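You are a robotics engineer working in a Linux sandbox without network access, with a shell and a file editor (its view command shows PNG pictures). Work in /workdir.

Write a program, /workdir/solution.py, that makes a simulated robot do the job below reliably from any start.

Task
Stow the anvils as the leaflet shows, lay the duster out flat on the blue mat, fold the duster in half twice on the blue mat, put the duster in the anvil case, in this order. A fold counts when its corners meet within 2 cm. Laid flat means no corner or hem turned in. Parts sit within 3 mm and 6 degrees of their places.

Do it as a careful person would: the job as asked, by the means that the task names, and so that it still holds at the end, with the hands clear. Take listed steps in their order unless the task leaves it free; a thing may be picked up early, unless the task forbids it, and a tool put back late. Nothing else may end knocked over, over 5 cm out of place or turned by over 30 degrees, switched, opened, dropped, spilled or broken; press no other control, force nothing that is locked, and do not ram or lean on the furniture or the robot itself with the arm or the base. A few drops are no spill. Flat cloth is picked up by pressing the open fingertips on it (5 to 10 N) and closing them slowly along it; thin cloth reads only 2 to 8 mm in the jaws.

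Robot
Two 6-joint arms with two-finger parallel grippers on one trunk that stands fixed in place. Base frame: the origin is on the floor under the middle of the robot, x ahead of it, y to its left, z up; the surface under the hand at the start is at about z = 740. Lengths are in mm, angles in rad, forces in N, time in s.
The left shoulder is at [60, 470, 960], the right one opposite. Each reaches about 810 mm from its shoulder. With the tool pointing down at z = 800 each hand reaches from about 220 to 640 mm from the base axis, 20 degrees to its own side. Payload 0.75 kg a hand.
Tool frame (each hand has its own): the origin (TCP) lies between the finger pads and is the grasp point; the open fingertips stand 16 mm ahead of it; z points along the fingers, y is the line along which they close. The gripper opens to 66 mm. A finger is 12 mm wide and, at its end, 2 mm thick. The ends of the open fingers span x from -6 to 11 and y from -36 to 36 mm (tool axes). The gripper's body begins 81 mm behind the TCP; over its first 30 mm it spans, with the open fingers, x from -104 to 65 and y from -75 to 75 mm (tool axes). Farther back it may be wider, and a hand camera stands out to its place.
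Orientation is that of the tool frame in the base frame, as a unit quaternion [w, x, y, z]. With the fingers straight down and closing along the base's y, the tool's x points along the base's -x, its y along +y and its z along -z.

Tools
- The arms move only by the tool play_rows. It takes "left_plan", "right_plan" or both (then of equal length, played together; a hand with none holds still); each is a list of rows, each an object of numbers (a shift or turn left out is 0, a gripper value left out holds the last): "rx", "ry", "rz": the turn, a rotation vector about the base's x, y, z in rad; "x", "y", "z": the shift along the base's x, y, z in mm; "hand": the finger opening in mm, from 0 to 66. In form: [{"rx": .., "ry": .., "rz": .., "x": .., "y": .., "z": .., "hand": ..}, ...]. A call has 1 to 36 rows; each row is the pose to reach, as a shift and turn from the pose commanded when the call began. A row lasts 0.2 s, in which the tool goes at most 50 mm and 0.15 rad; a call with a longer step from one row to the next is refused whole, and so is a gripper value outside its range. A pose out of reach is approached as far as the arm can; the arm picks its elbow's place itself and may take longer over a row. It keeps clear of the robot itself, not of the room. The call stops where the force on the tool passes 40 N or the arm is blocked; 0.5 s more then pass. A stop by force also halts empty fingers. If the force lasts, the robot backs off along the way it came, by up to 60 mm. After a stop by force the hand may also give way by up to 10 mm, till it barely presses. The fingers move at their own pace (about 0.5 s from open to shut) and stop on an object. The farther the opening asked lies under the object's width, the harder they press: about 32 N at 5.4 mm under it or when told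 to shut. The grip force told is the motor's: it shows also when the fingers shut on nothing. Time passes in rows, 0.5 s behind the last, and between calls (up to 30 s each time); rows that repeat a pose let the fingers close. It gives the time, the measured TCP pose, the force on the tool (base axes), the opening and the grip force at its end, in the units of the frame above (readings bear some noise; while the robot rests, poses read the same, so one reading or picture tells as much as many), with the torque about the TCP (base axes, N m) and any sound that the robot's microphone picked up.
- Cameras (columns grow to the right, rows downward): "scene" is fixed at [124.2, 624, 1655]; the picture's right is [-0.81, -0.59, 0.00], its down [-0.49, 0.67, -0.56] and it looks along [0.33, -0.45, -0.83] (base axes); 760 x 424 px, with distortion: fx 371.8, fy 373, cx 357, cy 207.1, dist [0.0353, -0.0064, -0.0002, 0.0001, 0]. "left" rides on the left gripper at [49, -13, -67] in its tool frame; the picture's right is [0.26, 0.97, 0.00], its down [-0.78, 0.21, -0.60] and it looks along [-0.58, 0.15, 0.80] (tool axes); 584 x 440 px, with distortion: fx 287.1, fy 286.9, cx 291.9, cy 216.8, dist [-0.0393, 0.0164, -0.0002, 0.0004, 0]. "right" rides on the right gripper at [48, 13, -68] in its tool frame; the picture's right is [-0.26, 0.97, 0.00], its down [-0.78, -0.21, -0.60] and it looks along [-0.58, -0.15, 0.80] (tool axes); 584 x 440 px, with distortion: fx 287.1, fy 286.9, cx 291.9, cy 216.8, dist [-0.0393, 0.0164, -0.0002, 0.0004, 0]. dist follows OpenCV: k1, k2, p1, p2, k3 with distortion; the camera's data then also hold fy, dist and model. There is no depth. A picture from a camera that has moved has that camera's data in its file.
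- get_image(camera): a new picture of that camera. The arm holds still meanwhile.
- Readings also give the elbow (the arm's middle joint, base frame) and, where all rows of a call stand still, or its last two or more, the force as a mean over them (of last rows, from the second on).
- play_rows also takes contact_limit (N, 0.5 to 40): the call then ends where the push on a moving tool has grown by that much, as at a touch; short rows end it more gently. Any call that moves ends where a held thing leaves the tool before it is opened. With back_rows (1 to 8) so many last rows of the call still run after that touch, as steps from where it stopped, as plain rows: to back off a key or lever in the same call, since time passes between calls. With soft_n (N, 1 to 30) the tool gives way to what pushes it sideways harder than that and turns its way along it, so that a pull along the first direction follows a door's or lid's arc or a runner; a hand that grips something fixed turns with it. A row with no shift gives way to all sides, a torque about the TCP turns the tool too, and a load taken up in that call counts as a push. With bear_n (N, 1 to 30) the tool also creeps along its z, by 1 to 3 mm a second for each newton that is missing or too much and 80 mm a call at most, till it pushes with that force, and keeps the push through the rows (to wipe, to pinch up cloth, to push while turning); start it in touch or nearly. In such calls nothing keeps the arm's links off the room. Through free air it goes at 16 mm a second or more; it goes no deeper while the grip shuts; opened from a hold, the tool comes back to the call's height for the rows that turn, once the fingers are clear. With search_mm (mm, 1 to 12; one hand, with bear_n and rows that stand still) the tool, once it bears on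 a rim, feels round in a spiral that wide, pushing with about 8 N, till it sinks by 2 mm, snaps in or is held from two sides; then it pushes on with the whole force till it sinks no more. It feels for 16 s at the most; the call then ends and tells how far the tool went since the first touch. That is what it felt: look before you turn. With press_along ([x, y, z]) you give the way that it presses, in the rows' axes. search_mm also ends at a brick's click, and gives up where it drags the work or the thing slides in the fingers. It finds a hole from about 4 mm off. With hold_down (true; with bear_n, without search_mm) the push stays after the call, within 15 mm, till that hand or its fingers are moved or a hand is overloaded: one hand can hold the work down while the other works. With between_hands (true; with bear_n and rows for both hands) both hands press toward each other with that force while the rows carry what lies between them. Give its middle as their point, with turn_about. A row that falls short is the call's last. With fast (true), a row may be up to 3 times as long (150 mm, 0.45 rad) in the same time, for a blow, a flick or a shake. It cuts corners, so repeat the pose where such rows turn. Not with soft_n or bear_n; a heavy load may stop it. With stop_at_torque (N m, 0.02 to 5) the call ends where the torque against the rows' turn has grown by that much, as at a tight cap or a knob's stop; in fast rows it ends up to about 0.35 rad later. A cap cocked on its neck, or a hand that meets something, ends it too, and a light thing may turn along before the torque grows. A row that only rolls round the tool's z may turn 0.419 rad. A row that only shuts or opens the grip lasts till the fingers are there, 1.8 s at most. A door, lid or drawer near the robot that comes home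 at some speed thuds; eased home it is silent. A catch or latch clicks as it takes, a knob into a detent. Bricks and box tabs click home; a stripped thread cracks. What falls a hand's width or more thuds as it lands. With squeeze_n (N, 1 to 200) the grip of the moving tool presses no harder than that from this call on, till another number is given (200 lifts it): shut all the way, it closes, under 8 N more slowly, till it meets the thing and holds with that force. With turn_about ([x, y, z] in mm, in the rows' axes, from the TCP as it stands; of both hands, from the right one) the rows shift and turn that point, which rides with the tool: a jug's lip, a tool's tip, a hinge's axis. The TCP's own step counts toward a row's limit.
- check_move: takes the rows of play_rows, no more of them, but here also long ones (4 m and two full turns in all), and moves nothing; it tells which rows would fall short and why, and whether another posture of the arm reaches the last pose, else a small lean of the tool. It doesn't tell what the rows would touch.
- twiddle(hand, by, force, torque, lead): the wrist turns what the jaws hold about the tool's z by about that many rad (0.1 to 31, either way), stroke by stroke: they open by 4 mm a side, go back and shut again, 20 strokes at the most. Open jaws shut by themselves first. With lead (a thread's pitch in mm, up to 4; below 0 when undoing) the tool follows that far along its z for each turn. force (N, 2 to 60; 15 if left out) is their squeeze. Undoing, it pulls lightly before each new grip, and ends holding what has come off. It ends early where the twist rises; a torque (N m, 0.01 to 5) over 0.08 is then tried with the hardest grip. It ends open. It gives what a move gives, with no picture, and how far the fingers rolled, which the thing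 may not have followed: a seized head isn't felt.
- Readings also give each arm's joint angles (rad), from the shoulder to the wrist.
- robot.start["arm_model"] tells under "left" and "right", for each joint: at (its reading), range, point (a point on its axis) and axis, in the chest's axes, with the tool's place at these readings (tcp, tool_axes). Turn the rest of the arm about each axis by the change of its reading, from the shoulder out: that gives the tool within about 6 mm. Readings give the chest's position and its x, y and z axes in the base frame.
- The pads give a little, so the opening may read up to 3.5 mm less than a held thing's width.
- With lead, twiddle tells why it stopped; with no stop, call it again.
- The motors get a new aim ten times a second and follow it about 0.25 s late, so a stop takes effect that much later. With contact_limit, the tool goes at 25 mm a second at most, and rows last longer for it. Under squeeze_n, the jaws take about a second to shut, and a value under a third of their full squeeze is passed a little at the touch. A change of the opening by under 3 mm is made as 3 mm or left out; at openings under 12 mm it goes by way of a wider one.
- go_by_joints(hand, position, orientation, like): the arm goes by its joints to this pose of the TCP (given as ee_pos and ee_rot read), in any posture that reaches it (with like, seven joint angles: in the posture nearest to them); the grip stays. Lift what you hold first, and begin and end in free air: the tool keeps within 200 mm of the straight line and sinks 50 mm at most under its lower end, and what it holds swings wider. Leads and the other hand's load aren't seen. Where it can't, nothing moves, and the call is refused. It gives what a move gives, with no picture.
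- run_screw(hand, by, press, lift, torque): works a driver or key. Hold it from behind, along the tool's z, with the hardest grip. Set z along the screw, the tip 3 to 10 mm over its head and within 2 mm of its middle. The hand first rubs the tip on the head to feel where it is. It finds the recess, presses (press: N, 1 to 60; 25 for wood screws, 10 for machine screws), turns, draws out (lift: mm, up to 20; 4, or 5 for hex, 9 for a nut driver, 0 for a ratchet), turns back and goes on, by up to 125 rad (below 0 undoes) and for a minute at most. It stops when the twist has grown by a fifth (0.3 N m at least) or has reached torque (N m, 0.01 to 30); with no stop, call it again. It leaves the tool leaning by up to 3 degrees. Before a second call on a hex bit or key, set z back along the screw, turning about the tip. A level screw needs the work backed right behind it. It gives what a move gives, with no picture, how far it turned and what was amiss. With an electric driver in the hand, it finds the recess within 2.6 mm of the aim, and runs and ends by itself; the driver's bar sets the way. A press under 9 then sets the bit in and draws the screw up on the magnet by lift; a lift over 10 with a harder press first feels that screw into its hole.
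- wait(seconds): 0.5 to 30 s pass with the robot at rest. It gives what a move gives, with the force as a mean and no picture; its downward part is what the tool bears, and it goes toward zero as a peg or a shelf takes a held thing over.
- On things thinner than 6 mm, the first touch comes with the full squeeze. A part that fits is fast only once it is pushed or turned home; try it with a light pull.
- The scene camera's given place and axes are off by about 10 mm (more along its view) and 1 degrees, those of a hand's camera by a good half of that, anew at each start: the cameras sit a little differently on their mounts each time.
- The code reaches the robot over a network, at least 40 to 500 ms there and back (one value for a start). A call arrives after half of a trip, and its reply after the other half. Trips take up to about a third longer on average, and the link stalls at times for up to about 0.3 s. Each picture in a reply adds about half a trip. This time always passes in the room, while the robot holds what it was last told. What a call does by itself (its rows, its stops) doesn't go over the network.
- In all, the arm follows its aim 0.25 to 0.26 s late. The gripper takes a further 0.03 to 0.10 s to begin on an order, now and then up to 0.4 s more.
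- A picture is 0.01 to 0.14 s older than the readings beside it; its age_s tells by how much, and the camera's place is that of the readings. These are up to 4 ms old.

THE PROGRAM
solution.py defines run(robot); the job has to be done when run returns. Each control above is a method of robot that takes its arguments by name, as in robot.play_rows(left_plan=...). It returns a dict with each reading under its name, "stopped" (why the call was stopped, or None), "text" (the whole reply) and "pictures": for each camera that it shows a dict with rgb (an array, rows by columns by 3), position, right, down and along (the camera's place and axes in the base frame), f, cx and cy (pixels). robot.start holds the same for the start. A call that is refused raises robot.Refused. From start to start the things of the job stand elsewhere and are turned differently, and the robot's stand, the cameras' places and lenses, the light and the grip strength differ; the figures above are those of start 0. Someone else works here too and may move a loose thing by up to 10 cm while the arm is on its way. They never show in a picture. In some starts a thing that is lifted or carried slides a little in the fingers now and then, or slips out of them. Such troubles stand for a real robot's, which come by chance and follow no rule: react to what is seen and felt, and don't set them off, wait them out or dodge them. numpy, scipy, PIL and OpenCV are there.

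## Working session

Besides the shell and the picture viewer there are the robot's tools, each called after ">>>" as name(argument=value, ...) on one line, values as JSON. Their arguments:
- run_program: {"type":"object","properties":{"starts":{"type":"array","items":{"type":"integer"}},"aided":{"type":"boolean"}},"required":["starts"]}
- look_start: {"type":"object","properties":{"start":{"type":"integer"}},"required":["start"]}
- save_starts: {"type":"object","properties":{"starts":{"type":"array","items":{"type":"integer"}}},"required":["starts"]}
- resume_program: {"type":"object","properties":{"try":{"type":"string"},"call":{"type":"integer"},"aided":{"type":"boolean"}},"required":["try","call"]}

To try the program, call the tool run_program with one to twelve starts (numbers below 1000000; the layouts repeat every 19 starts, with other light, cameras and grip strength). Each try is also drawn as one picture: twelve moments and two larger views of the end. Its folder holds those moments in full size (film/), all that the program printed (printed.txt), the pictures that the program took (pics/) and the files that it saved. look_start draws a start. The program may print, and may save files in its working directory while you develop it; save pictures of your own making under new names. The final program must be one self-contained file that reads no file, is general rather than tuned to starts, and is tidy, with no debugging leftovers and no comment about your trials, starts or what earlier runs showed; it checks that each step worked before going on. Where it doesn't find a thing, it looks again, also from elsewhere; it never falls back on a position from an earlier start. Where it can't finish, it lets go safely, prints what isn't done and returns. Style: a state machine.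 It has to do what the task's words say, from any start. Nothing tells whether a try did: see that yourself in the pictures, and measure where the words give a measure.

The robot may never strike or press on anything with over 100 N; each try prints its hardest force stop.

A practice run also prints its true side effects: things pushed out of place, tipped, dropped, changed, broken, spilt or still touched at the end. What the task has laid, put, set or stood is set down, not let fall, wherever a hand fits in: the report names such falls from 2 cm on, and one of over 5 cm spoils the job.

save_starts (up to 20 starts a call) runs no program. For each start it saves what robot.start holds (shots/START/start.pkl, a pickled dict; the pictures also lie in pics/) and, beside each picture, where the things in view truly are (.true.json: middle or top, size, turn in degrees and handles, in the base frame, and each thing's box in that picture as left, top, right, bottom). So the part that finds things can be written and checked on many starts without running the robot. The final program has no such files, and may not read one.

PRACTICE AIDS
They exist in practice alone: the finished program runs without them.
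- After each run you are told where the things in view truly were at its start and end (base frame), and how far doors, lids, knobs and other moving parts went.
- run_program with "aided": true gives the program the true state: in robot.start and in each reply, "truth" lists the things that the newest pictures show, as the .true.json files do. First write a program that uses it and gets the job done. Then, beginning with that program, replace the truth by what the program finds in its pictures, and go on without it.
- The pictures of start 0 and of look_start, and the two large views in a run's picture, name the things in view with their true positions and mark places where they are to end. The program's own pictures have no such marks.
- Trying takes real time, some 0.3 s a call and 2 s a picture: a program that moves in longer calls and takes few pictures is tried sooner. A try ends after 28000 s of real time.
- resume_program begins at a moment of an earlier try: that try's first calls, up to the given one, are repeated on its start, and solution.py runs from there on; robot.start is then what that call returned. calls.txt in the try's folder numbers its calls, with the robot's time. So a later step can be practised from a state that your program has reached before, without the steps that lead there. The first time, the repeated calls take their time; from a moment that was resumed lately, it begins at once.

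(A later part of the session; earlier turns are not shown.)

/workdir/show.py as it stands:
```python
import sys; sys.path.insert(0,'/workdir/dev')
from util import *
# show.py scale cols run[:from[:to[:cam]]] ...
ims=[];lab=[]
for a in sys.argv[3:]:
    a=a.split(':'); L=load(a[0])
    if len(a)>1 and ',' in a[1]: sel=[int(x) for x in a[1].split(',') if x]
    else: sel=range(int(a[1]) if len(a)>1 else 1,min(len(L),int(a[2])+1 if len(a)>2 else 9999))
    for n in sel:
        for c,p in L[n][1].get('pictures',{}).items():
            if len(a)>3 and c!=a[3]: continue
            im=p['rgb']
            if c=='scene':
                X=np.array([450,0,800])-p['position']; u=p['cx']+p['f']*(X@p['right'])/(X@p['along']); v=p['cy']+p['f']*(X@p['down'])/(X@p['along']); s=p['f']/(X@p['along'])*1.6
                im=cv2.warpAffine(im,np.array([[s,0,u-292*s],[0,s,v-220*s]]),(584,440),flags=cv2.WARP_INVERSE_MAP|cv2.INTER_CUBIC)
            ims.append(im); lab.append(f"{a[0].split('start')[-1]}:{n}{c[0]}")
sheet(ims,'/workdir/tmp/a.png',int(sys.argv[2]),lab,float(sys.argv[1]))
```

```bash
cd /workdir; ls; wc -l src/*; cat src/60_duster.py
```

```text
calls.py
crop.py
dev
hang.py
lab
last.py
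lastpics.py
lp.py
mk.sh
old
pics
runs
sc.py
shots
show.py
solution.py
src
start0
tf.sh
tmp
top.py
tr.sh
x.sh
zoom.py
  159 src/10_head.py
  265 src/20_view.py
   59 src/25_outline.py
  154 src/27_anvil.py
  292 src/30_arm.py
  232 src/40_rig.py
  308 src/50_anvilwork.py
  115 src/55_tow.py
  440 src/60_duster.py
   67 src/70_job.py
 2091 total
def pinch_hold(arm, point, across, facing, tilt=0.0, lean=0.0):
    """A hold that closes along across, with both tips on the cloth, tilted as far as reach needs.

    Of the two ways to turn the hand it takes the one nearer to the heading facing. With lean,
    the finger ahead along across stands higher than the other.
    """
    yaw = facing + wrap(heading(across) + np.pi / 2 - facing, np.pi)
    options = [(each, 0.0) for each in np.arange(tilt, 34 * DEG, DEG)]
    options += [(34 * DEG, share) for share in np.linspace(0, 1, 21)]
    for each, share in options:
        axes = turn(np.cross(across, UP) * lean) @ tool_axes(yaw, each)
        axes = turn(UP * share * wrap(arm.bearing(point) - yaw)) @ axes
        if arm.spare(point, axes) > 0 or tilt < 0:
            break
    return point, axes


def fold_line(firsts, seconds):
    """A point on the line that best mirrors some corners onto others, and the way across it."""
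    firsts, seconds = np.array(firsts), np.array(seconds)
    middle = (firsts + seconds).mean(axis=0) / 2

    def miss(across):
        return (length(firsts - 2 * np.outer((firsts - middle) @ across, across) - seconds) ** 2).sum()

    angles = heading((seconds - firsts).sum(axis=0)) + np.linspace(-0.1, 0.1, 81)
    return middle, min(map(toward, angles), key=miss)


class Bite:
    """A hold on an edge of several layers: one finger pins them, the other sweeps in over the mat."""

    def __init__(self, point, axes, outward, thickness):
        self.point, self.axes, self.thickness = point, axes, thickness
        self.outward = axes[:, 1] * np.sign(axes[:, 1] @ outward)

    def hold(self, gap, lead=0.0):
        gap = max(gap, 3)
        lean = turn(np.cross(UP, self.outward) * self.thickness / max(gap, 17))
        return self.point + self.outward * (gap - lead) - lean @ self.outward * gap / 2, lean @ self.axes


class DusterStates:
    """The states that lay out, fold and stow the duster. Each returns the next state."""

    def __init__(self, rig, then):
        self.rig, self.then = rig, then
        self.left, self.right = (rig.arms[side] for side in SIDES)
        self.places = rig.calibration
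        mat = self.places.mat
        # Off the robot's middle, where one arm can reach past the other.
        self.goal = np.array([mat[0] - 47, np.copysign(np.clip(abs(mat[1]), 70, 90), mat[1]), 0.0])
        self.towing = Towing(self.places, self.goal)
        self.middle = to_base(mat, (-20, -MAT_HALF - 60, MAT_TOP))
        self.outline = None
        self.stage = self.check_flat
        self.smoothed, self.squarings = [], 0
        self.holds = {}

    # Looking.

    def survey(self, z=MAT_TOP + 1, height=313.0):
        """Look at the duster from as many places as it takes to see all of its outline."""
        arm, other = (self.left, self.right) if self.middle[1] > -30 else (self.right, self.left)
        self.rig.park(other)
        outline, targets = Outline(self.places.mat, z), [self.middle]
        elsewhere = [to_base(self.places.mat, (0, y, z)) for y in (-300, 0, 150 * arm.sign)]
        for _ in range(6):
            point = at_height(targets[-1] + (-0.39 * height, 10 * arm.sign, 0), MAT_TOP + height)
            point[:2] = np.clip(point[0], 270, 480), arm.sign * max(arm.sign * point[1], -40)
            self.rig.reach({arm: (point, tool_axes(-0.26 * arm.sign, -0.06))}, OPEN)
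            outline.add(self.rig.look(arm))
            unseen = outline.points[outline.hidden] if outline.area > 4000 else np.array(elsewhere)
            if not len(unseen):
                break
            targets.append(unseen[cdist(unseen, targets).min(axis=1).argmax()])
        if outline.area < 4000:
            raise GiveUp("the duster is nowhere to be seen")
        self.outline, self.middle = outline, outline.middle()
        return outline.corners()

    def glance(self, arm, z=MAT_TOP + 1):
        """The part of the outline that a hand sees from just above its hold."""
        outline = Outline(self.places.mat, z).add(self.rig.look(arm))
        if outline.area < 1000:
            raise Hitch("the duster is not under the hand")
        return outline

    def place(self):
        """The open duster's x, y and yaw, from its left hem."""
        far, near = self.outline.corners()[:2]
        along = level(far - near)
        return np.r_[((far + near) / 2 + np.cross(along, UP) * CLOTH / 2)[:2], heading(along)]

    # Moving.

    def stroke(self, arm, start, end, force=4.5, step=10.0):
        """Slide the top layer under the shut fingertips; the hand is led on by as much as it trails."""
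        start, shift = at_height(start, MAT_TOP), at_height(end - start, 0)
        trailing = -6 * DEG if arm.distance(end) > arm.distance(start) else 6 * DEG
        holds = {arm: (start, tool_axes(arm.bearing(start) - 0.3 * arm.sign, trailing))}
        self.rig.park(self.left if arm is self.right else self.right)
        self.rig.reach(moved(holds, UP * 50), 0)
        self.rig.touch(holds, force)
        end, led, lack = arm.tip() + shift, holds, shift
        for _ in range(3):
            self.rig.carry(led, moved(led, lack), step=step)
            led, lack = moved(led, lack), at_height(end - arm.tip(), 0)
            if length(lack) < step / 3:
                break
        self.rig.lift(moved(holds, shift + UP * 50), step=20)

    def pinch(self, holds, lift):
        """Press the open fingertips on the cloth, shut and lift them; harder where they get nothing."""
        rig, gap = self.rig, max(arm.gap for arm in holds)
        self.holds = empty = holds
        for force in (5.0, 7.5, 10.0):
            with suppress(Slip):
                rig.touch(empty, force)
                rig.grip(empty, [0, 0])
                if not self.empty_holds():
                    rig.lift(moved(holds, lift))
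            empty = self.empty_holds()
            if not empty:
                return moved(holds, lift)
            rig.grip(empty, [gap])
        raise Hitch("the fingers get no hold on the duster")

    def gather(self, bites, force, creep):
        """Press down on bites, by arm, and shut the fingers so that the inner ones stay put.

        The mat's friction holds a hand back, so it is led by as much as it is found to trail.
        """
        rig, gap = self.rig, max(arm.gap for arm in bites)
        self.holds = {arm: bite.hold(gap) for arm, bite in bites.items()}
        rig.touch(self.holds, force)
        leads, presses = dict.fromkeys(bites, 5.0), {arm: arm.press for arm in bites}
        for rows in (1, *[2] * 9):
            gaps = [each * (each > 9) for each in gap - 4 * np.arange(1, rows + 1)]
            try:
                self.work_fingers(bites, gaps, leads)
                gap = gaps[-1]
            except Slip:
                gap = max(arm.gap for arm in bites)
            if not gap:
                break
            for arm, bite in bites.items():
                leads[arm] += 0.8 * (arm.tip() - bite.hold(arm.gap, creep)[0]) @ bite.outward
                arm.press = presses[arm]
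        rig.wait(0.5)
        self.take_hold({arm: bite.hold(0) for arm, bite in bites.items()})

    def work_fingers(self, bites, gaps, leads):
        poses = {arm: [arm.tip_pose(*bites[arm].hold(gap, leads[arm])) for gap in gaps] for arm in bites}
        self.rig.follow(poses, gaps)

    def unroll(self, holds, way):
        """Open the fingers only toward a way, so that the gathered cloth springs out that way."""
        bites = {arm: Bite(*hold, way, 0.0) for arm, hold in holds.items()}
        self.holds = {}
        self.work_fingers(bites, [16, 24, 32, 40], Counter())
        self.rig.rise(bites, 32)

    def spread(self, holds, way):
        """Pin the cloth with one finger, and with the other brush down the hem that lies along a way."""
        bites = {arm: Bite(*hold, way, V.get('brush', -4.0)) for arm, hold in holds.items()}
        pins = {arm: bite.hold(12) for arm, bite in bites.items()}
        self.rig.line({arm: arm.tip_pose(*pin) for arm, pin in moved(pins, UP * 36).items()}, 12, step=12)
        self.rig.touch(pins, 3.0)
        self.work_fingers(bites, [18, 24, 30, 37, 45, 53, 60], dict.fromkeys(bites, -5.0))
        self.rig.rise(bites, 70)

    def empty_holds(self):
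        return {arm: hold for arm, hold in self.holds.items() if arm.gap < 0.8 or arm.squeeze < 1.5}

    def take_hold(self, holds):
        self.holds = holds
        for arm in holds:
            arm.press = 0.0
        self.check_hold()

    def check_hold(self):
        if self.empty_holds():
            raise Hitch("the fingers hold no cloth")

    def release(self, gap=40.0):
        arms, self.holds = list(self.holds), {}
        self.rig.grip(arms, [gap])
        self.rig.rise(arms, 60)

    def drape(self, start, end, way, sweep):
        """Lift the held line till both halves hang, and sweep it along a way down to a point.

        Each stage of the sweep is how far back, how high and how far trailing the fingers are.
        """
        first, second = (point for point, _ in start.values())
        swing = turn(UP * wrap(heading(way) + np.pi / 2 - heading(first - second), np.pi))

        def stage(back, height, trail):
            middle = at_height(end, MAT_TOP + height) - way * back
            lean = turn(np.cross(UP, way) * trail * DEG)
            return self.rig.apart({
                arm: (middle + swing @ (point - (first + second) / 2), lean @ swing @ axes)
                for arm, (point, axes) in start.items()
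            })  # fmt: skip

        stages = [stage(*each) for each in sweep]
        self.rig.carry(start, self.rig.apart(moved(start, UP * (MAT_TOP + 140 - first[2]))), stages[0])
        self.rig.wait(1.0)
        self.check_hold()
        self.rig.carry(*stages, step=12)
        self.middle = at_height(end - way * CLOTH / 4, MAT_TOP)
        self.release()

    def let_go(self):
        """Lay back what is held after a hitch; returns the state to go on with."""
        holds, self.holds = self.holds, {}
        with suppress(Hitch):
            if any(arm.gap > 0.8 for arm in holds):
                self.rig.lift(moved(holds, UP * 8))
        for arm in sorted((self.left, self.right), key=lambda arm: -arm.tip()[0]):
            with suppress(Hitch):
                if arm in holds:
                    self.rig.grip(holds, [40])
            if arm.tip()[2] < WALL_TOP + 20:
                self.rig.rise([arm], 60)
        return self.stage

    # Laying it flat.

    def lift_corner(self):
        """Carry the near left corner over the mat's edge, so that the hem follows at a slant."""
        arm, (far, near) = self.right, self.outline.corners()[:2]
        along = level(far - near)
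        inward = unit(along + np.cross(along, UP))
        shift = (75 - to_own(self.places.mat, near)[1] - MAT_HALF) * np.array([-0.4, 1, 0])
        shift[0] = max(shift[0], -160 - to_own(self.places.mat, near)[0])

        def hold(corner):
            point = at_height(corner + 20 * inward + 14 * along, BENCH + 1)
            return {arm: pinch_hold(arm, point, along, arm.bearing(point))}

        self.rig.reach(moved(hold(near), UP * 60), 36)
        holds = hold(self.glance(arm).corner(-inward))
        lifted = self.pinch(holds, np.array([0, 10, 40]))
        path = 0.6 * shift + UP * 40, shift + UP * 8
        self.rig.carry(lifted, *(moved(holds, by) for by in path), step=10)
        self.release(46)
        self.middle = self.middle + shift / 2
        return self.check_flat

    def check_flat(self):
        corners, place = self.survey(), self.place()
        off = (place[:2] - self.goal[:2]) * (1, np.sign(self.goal[1]))
        there = length(off) < 18 and off[0] - off[1] < 14 and abs(place[2]) < 4 * DEG
        there &= self.places.mat_depth(corners).min() > 0
        short = CLOTH - length(corners[:2] - corners[2:]).min() / np.sqrt(2)
        on_bench = to_own(self.places.mat, corners)[:, 1].min() > BENCH_RIGHT + 20
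        if on_bench and short > min(8 + 0.7 * len(self.smoothed), 11.5) and self.plan_smoothing():
            return self.smooth_duster
        return self.fold_once if there and short < 11.5 else self.tow_duster

    def tow_duster(self):
        place = self.place()
        stroke = self.towing.first_stroke(place, self.outline)
        if stroke is None:
            return self.lift_corner
        self.stroke(*stroke)
        self.middle = at_height(place + 0.8 * (stroke[2] - stroke[1]), MAT_TOP)
        return self.check_flat

    def plan_smoothing(self):
        """A corner by which to draw out the shorter diagonal, and the stroke; not the last one again."""
        corners, options = self.outline.corners(), []
        shorter = length(corners[:2] - corners[2:]).argmin()
        for index, arm in product({shorter, shorter + 2} - set(self.smoothed[-1:]), self.rig.arms.values()):
            span = corners[index] - corners[index - 2]
            start = corners[index] - 26 * level(span)
            end = start + level(span) * min(1.5 * (CLOTH * np.sqrt(2) - length(span)) + 12, 90)
            inside = self.places.mat_depth(np.array([start, end])).min()
            if inside > 5 and arm.distance(end) < np.clip(arm.distance(start), 600, 700):
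                options.append((inside - arm.distance(end), index, (arm, start, end)))
        return options and max(options, key=lambda option: option[0])[1:]

    def smooth_duster(self):
        corner, stroke = self.plan_smoothing()
        self.smoothed.append(corner)
        self.stroke(*stroke, step=7)
        return self.check_flat

    # Folding it.

    def fold_once(self):
        far_left, near_left, near_right, far_right = self.outline.corners()
        near, far = (self.right, self.left) if self.goal[1] > 0 else (self.left, self.right)
        middle, across = fold_line([far_right, near_right], [far_left, near_left])
        along, middle = np.cross(across, UP), at_height(middle, MAT_TOP)
        holds = {far: pinch_hold(far, middle + 124 * along, across, 0.0)}

        def ease(hold):
            readings = self.rig.readings(holds | {near: hold})
            points, radii = near.body(readings[near], 36)
            to_platform = (box_distance(points, *PLATFORM) - radii).min()
            return min(self.rig.room(readings, 4.0, as_read=True) - 32, 1.3 * to_platform)

        tilts = np.arange(8, 33, 3) * DEG
        holds[near] = max((pinch_hold(near, middle - 122 * along + across, across, 0.0, tilt) for tilt in tilts), key=ease)
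        self.rig.reach(moved(holds, UP * 60), 36)
        if not 8 < self.glance(far).depth(holds[far][0]) < 40:
            raise Hitch("the duster has moved")
        end = np.array([self.goal[0] + 6, 95 if self.goal[1] > 0 else min(0, self.places.mat[1] + 112), 0])
        sweep = (165, 146, 0), (135, 116, 0), (85, 72, 0), (35, 30, 0), (0, 9, 0)
        self.drape(self.pinch(holds, UP * 40), end, toward(np.pi / 2), sweep)
        self.stage = self.check_first_fold
        return self.stage

    def crease(self):
        """The x, y and yaw of the middle of the first crease."""
        ahead = toward(self.outline.yaw())
        near, far = (self.outline.edge(self.middle + by * ahead, np.cross(UP, ahead)) for by in (-80, 80))
        return np.r_[(near + far)[:2] / 2, heading(far - near)]

    def plan_squaring(self):
        """Where and how far to slide the top layer, if it overhangs or lies askew on the bottom one."""
        crease = self.crease()
        points = to_own(crease, self.outline.points)
        hem = points[points[:, 1] < -75]
        corner = hem[(hem @ [1, -0.2, 0]).argmax()]
        askew = np.ptp(hem[:, 0]) - CLOTH + 2
        # A fresh crease stands up, which leaves the top layer overhanging along the whole hem.
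        near = 7.0 * (self.squarings == 0)
        far = min(corner[1] + CLOTH / 2, near + 4 + 3 * askew) - 4 * (self.squarings > 0)
        if near or (far > 10 and askew > 3):
            if V.get('end', 1):
                return to_base(crease, (100, -40, 0)), (0.6 * max(far, 3) + 3.5) * toward(crease[2] + np.pi / 2)
            far = max(far, near)
            lever = 79 * (far - near) / (far + near)
            shift = (far + near) / 2 * (1 + (lever / Towing.GYRATION) ** 2)
            return to_base(crease, (lever, -40, 0)), shift * toward(crease[2] + np.pi / 2)
        if askew > 4:
            return to_base(crease, corner + (-22 - askew, 25, 0)), askew * toward(crease[2])
        return None

    def check_first_fold(self):
        self.survey(MAT_TOP + 2)
        return self.square_fold if self.squarings < 3 and self.plan_squaring() else self.fold_twice

    def square_fold(self):
        start, shift = self.plan_squaring()
        self.squarings += 1
        arm = min((self.left, self.right), key=lambda arm: arm.distance(start))
        self.stroke(arm, start, start + shift, force=3.0, step=6)
        return self.check_first_fold

    def fold_twice(self):
        """Take both layers of the near end, beside its crease and its hem, and lay it on the far end."""
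        rig, crease, deep = self.rig, self.crease(), V.get('bite', 35)
        ahead, gap = toward(crease[2]), deep + 8
        lanes = {self.left: to_base(crease, (0, -21, 0)), self.right: to_base(crease, (0, -118, 0))}
        spots = {arm: self.outline.edge(lane, -ahead) for arm, lane in lanes.items()}

        def bite(arm, edge):
            point = at_height(edge + deep * ahead, MAT_TOP)
            _, axes = pinch_hold(arm, point, ahead, -np.pi / 2 * arm.sign, 33 * DEG)
            return Bite(point, axes, -ahead, V.get('thin', 1.4))

        rig.reach(moved({arm: bite(arm, spot).hold(gap) for arm, spot in spots.items()}, UP * 45), gap)
        edges = {arm: self.glance(arm).edge(spot, -ahead) for arm, spot in spots.items()}
        if max(length(edges[arm] - spots[arm]) for arm in spots) > 12:
            raise Hitch("the duster has moved")
        bites = {arm: bite(arm, edge) for arm, edge in edges.items()}
        self.gather(bites, V.get('force', 3.5), creep=3.0)

        def stage(share, height):
            shift = ahead * share * (CLOTH - 2 * deep + V.get('past', 1)) + UP * height
            inward = {self.left: 0.0, self.right: 6 * np.cross(UP, ahead)}
            return rig.apart({arm: (each.point + shift + inward[arm], each.axes) for arm, each in bites.items()})

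        arc = (0.1, 33), (0.28, 72), (0.52, 88), (0.74, 68), (0.92, 30), (1, V.get('land', 13))
        stages = [stage(*each) for each in arc]
        rig.lift(stages[0])
        self.check_hold()
        rig.carry(*stages, step=13)
        landed = rig.settle(stages[-1])
        self.check_hold()
        self.middle = self.middle + ahead * CLOTH / 4
        self.stage = self.check_second_fold
        self.unroll(landed, ahead)
        self.spread(moved(stage(1, 3), -16 * ahead), ahead)
        return self.stage

    def check_second_fold(self):
        self.middle[1] = max(self.middle[1], -25)
        self.survey(MAT_TOP + 6, 190)
        return self.stow_duster

    # Putting it away.

    def stow_duster(self):
        """Lift the duster by its second crease, and draw it into the case over the front wall."""
        arm, rig, case = self.left, self.rig, self.places.case
        outward, deep, gap = -toward(self.outline.yaw()), V.get('deep', 36), V.get('wide', 56)
        edge = self.outline.edge(self.middle + (0, V.get('lane', 8), 0), outward)
        _, axes = pinch_hold(arm, edge - deep * outward, -outward, -np.pi / 2)

        def bite(edge):
            return Bite(at_height(edge - deep * outward, MAT_TOP + 1), axes, outward, 4.0)

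        rig.park(self.right)
        rig.reach(moved({arm: bite(edge).hold(gap)}, UP * 60), gap)
        closer = self.glance(arm, MAT_TOP + 12).edge(edge, outward)
        if length((closer - edge)[:2]) > 20:
            raise Hitch("the duster has moved")
        self.gather({arm: bite(closer)}, V.get('press', 3.5), creep=0.0)

        axes = tool_axes(case[2] - np.pi / 2, 8 * DEG)
        end = Bite(to_base(case, (46 - deep, 0, FELT_TOP + 10)), axes, toward(case[2]), 4.0)
        start = to_own(case, self.holds[arm][0])
        up = start + (6, 0, 40), start + (45, 0, 105), start + (60, 15, 165)
        over = (-170, -30, 168), (-180, 0, 124), (-130, 0, 113), (-78, 0, 88), (-28, 0, 52)
        stages = [{arm: (to_base(case, point), self.holds[arm][1])} for point in up]
        stages += [{arm: (to_base(case, point) + UP * BENCH, axes)} for point in over]
        rig.carry(self.holds, *stages[:3], step=12)
        self.check_hold()
        rig.carry(*stages[2:5], step=16)
        rig.wait(1.0)
        self.check_hold()
        rig.carry(*stages[4:], {arm: end.hold(0)}, step=10)
        self.check_hold()
        self.holds, self.stage = {}, self.check_stowed
        self.work_fingers({arm: end}, [14, 20, 26], Counter())
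        rig.rise([arm], 90)
        return self.stage

    def check_stowed(self):
        self.middle = to_base(self.places.case, (-37, 0, FELT_TOP))
        self.survey(FELT_TOP + 6, 190)
        return self.then
```

>>> resume_program(try="057_start2", call=132, aided=true)

```text
start 2: the program ran to its end; ended at 373 s after 35 calls; force stops 0; side effects: none; picture: runs/063_start2/film.png
truly, at the start (base frame, mm): flat anvil middle [375.0, 476.0, 760.0], turned 47.0 degrees; vee anvil middle [310.0, 388.0, 763.0], turned 111.0 degrees; ball anvil middle [336.0, 327.0, 765.0], turned -102.0 degrees; spot anvil middle [309.0, 252.0, 767.0], turned 49.0 degrees; duster middle [557.0, -354.0, 739.0], its own corners [[395.0, -478.0, 727.0], [673.0, -474.0, 687.0], [713.0, -237.0, 741.0], [434.0, -202.0, 743.0]], 98% lying open; blue mat top [485.0, -25.0, 742.0], turned -90.0 degrees; anvil case top [488.0, 295.0, 748.0], turned -90.0 degrees; anvil case middle [525.0, 295.0, 760.0], turned -90.0 degrees
truly, at the end (base frame, mm): flat anvil middle [375.0, 476.0, 760.0], turned 47.0 degrees; vee anvil middle [310.0, 388.0, 763.0], turned 111.0 degrees; ball anvil middle [336.0, 327.0, 765.0], turned -102.0 degrees; spot anvil middle [309.0, 252.0, 767.0], turned 49.0 degrees; duster middle [502.0, 308.0, 755.0], its own corners [[413.0, 297.0, 749.0], [417.0, 256.0, 749.0], [407.0, 257.0, 749.0], [432.0, 289.0, 749.0]], 30% lying open; blue mat top [485.0, -25.0, 742.0], turned -90.0 degrees; anvil case top [488.0, 295.0, 748.0], turned -90.0 degrees; anvil case middle [525.0, 295.0, 760.0], turned -90.0 degrees
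```

```bash
cd /workdir; cat runs/063*/trace.txt; python show.py 0.6 4 063_start2:1:60
```

```text
('057_start2', 132) {}
1 second_fold 18.6 [519. -54.] 4 [-2. -0.  2.] [ 6. -5.  8.] [-6.  3. 12.] t28 MAX 15 
  pinched 6.7 [-0.  1.] [ 6. -3.] [-8.  3.]
  hangs 5.5 [5. 3.] [55. 19.] [56. 20.]
  hangs 5.2 [ 5. -1.] [18. 24.] [14. 25.]
  pinched 3.5 [10. -1.] [ 4. 36.] [23. 29.]
  [31] CLOSE {'left case': 7}
32 stowed 23.3 [497. 304.] -18 [10. -1.  0.] [ 6. 40.  0.] [25. 32.  0.] t48 MAX 41 
```

View /workdir/tmp/a.png

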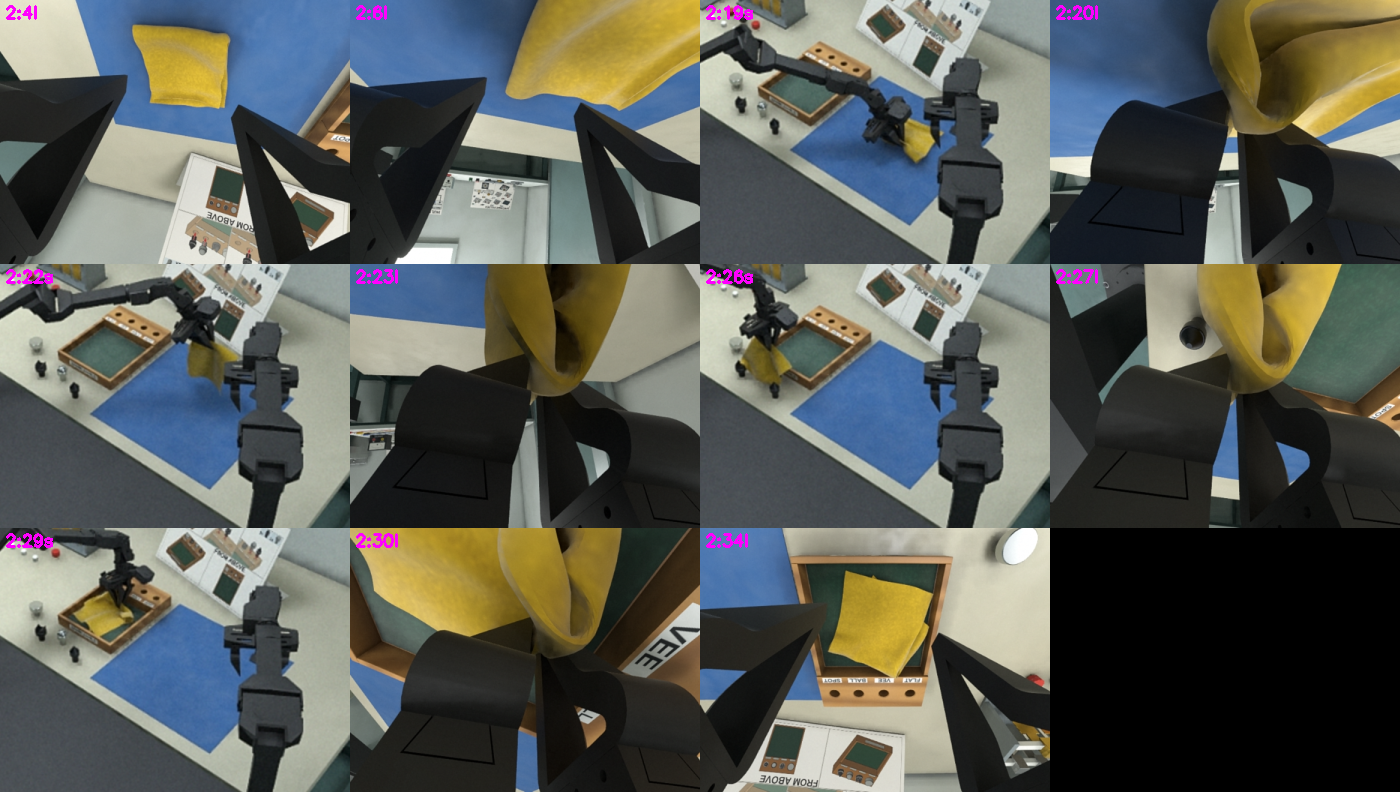

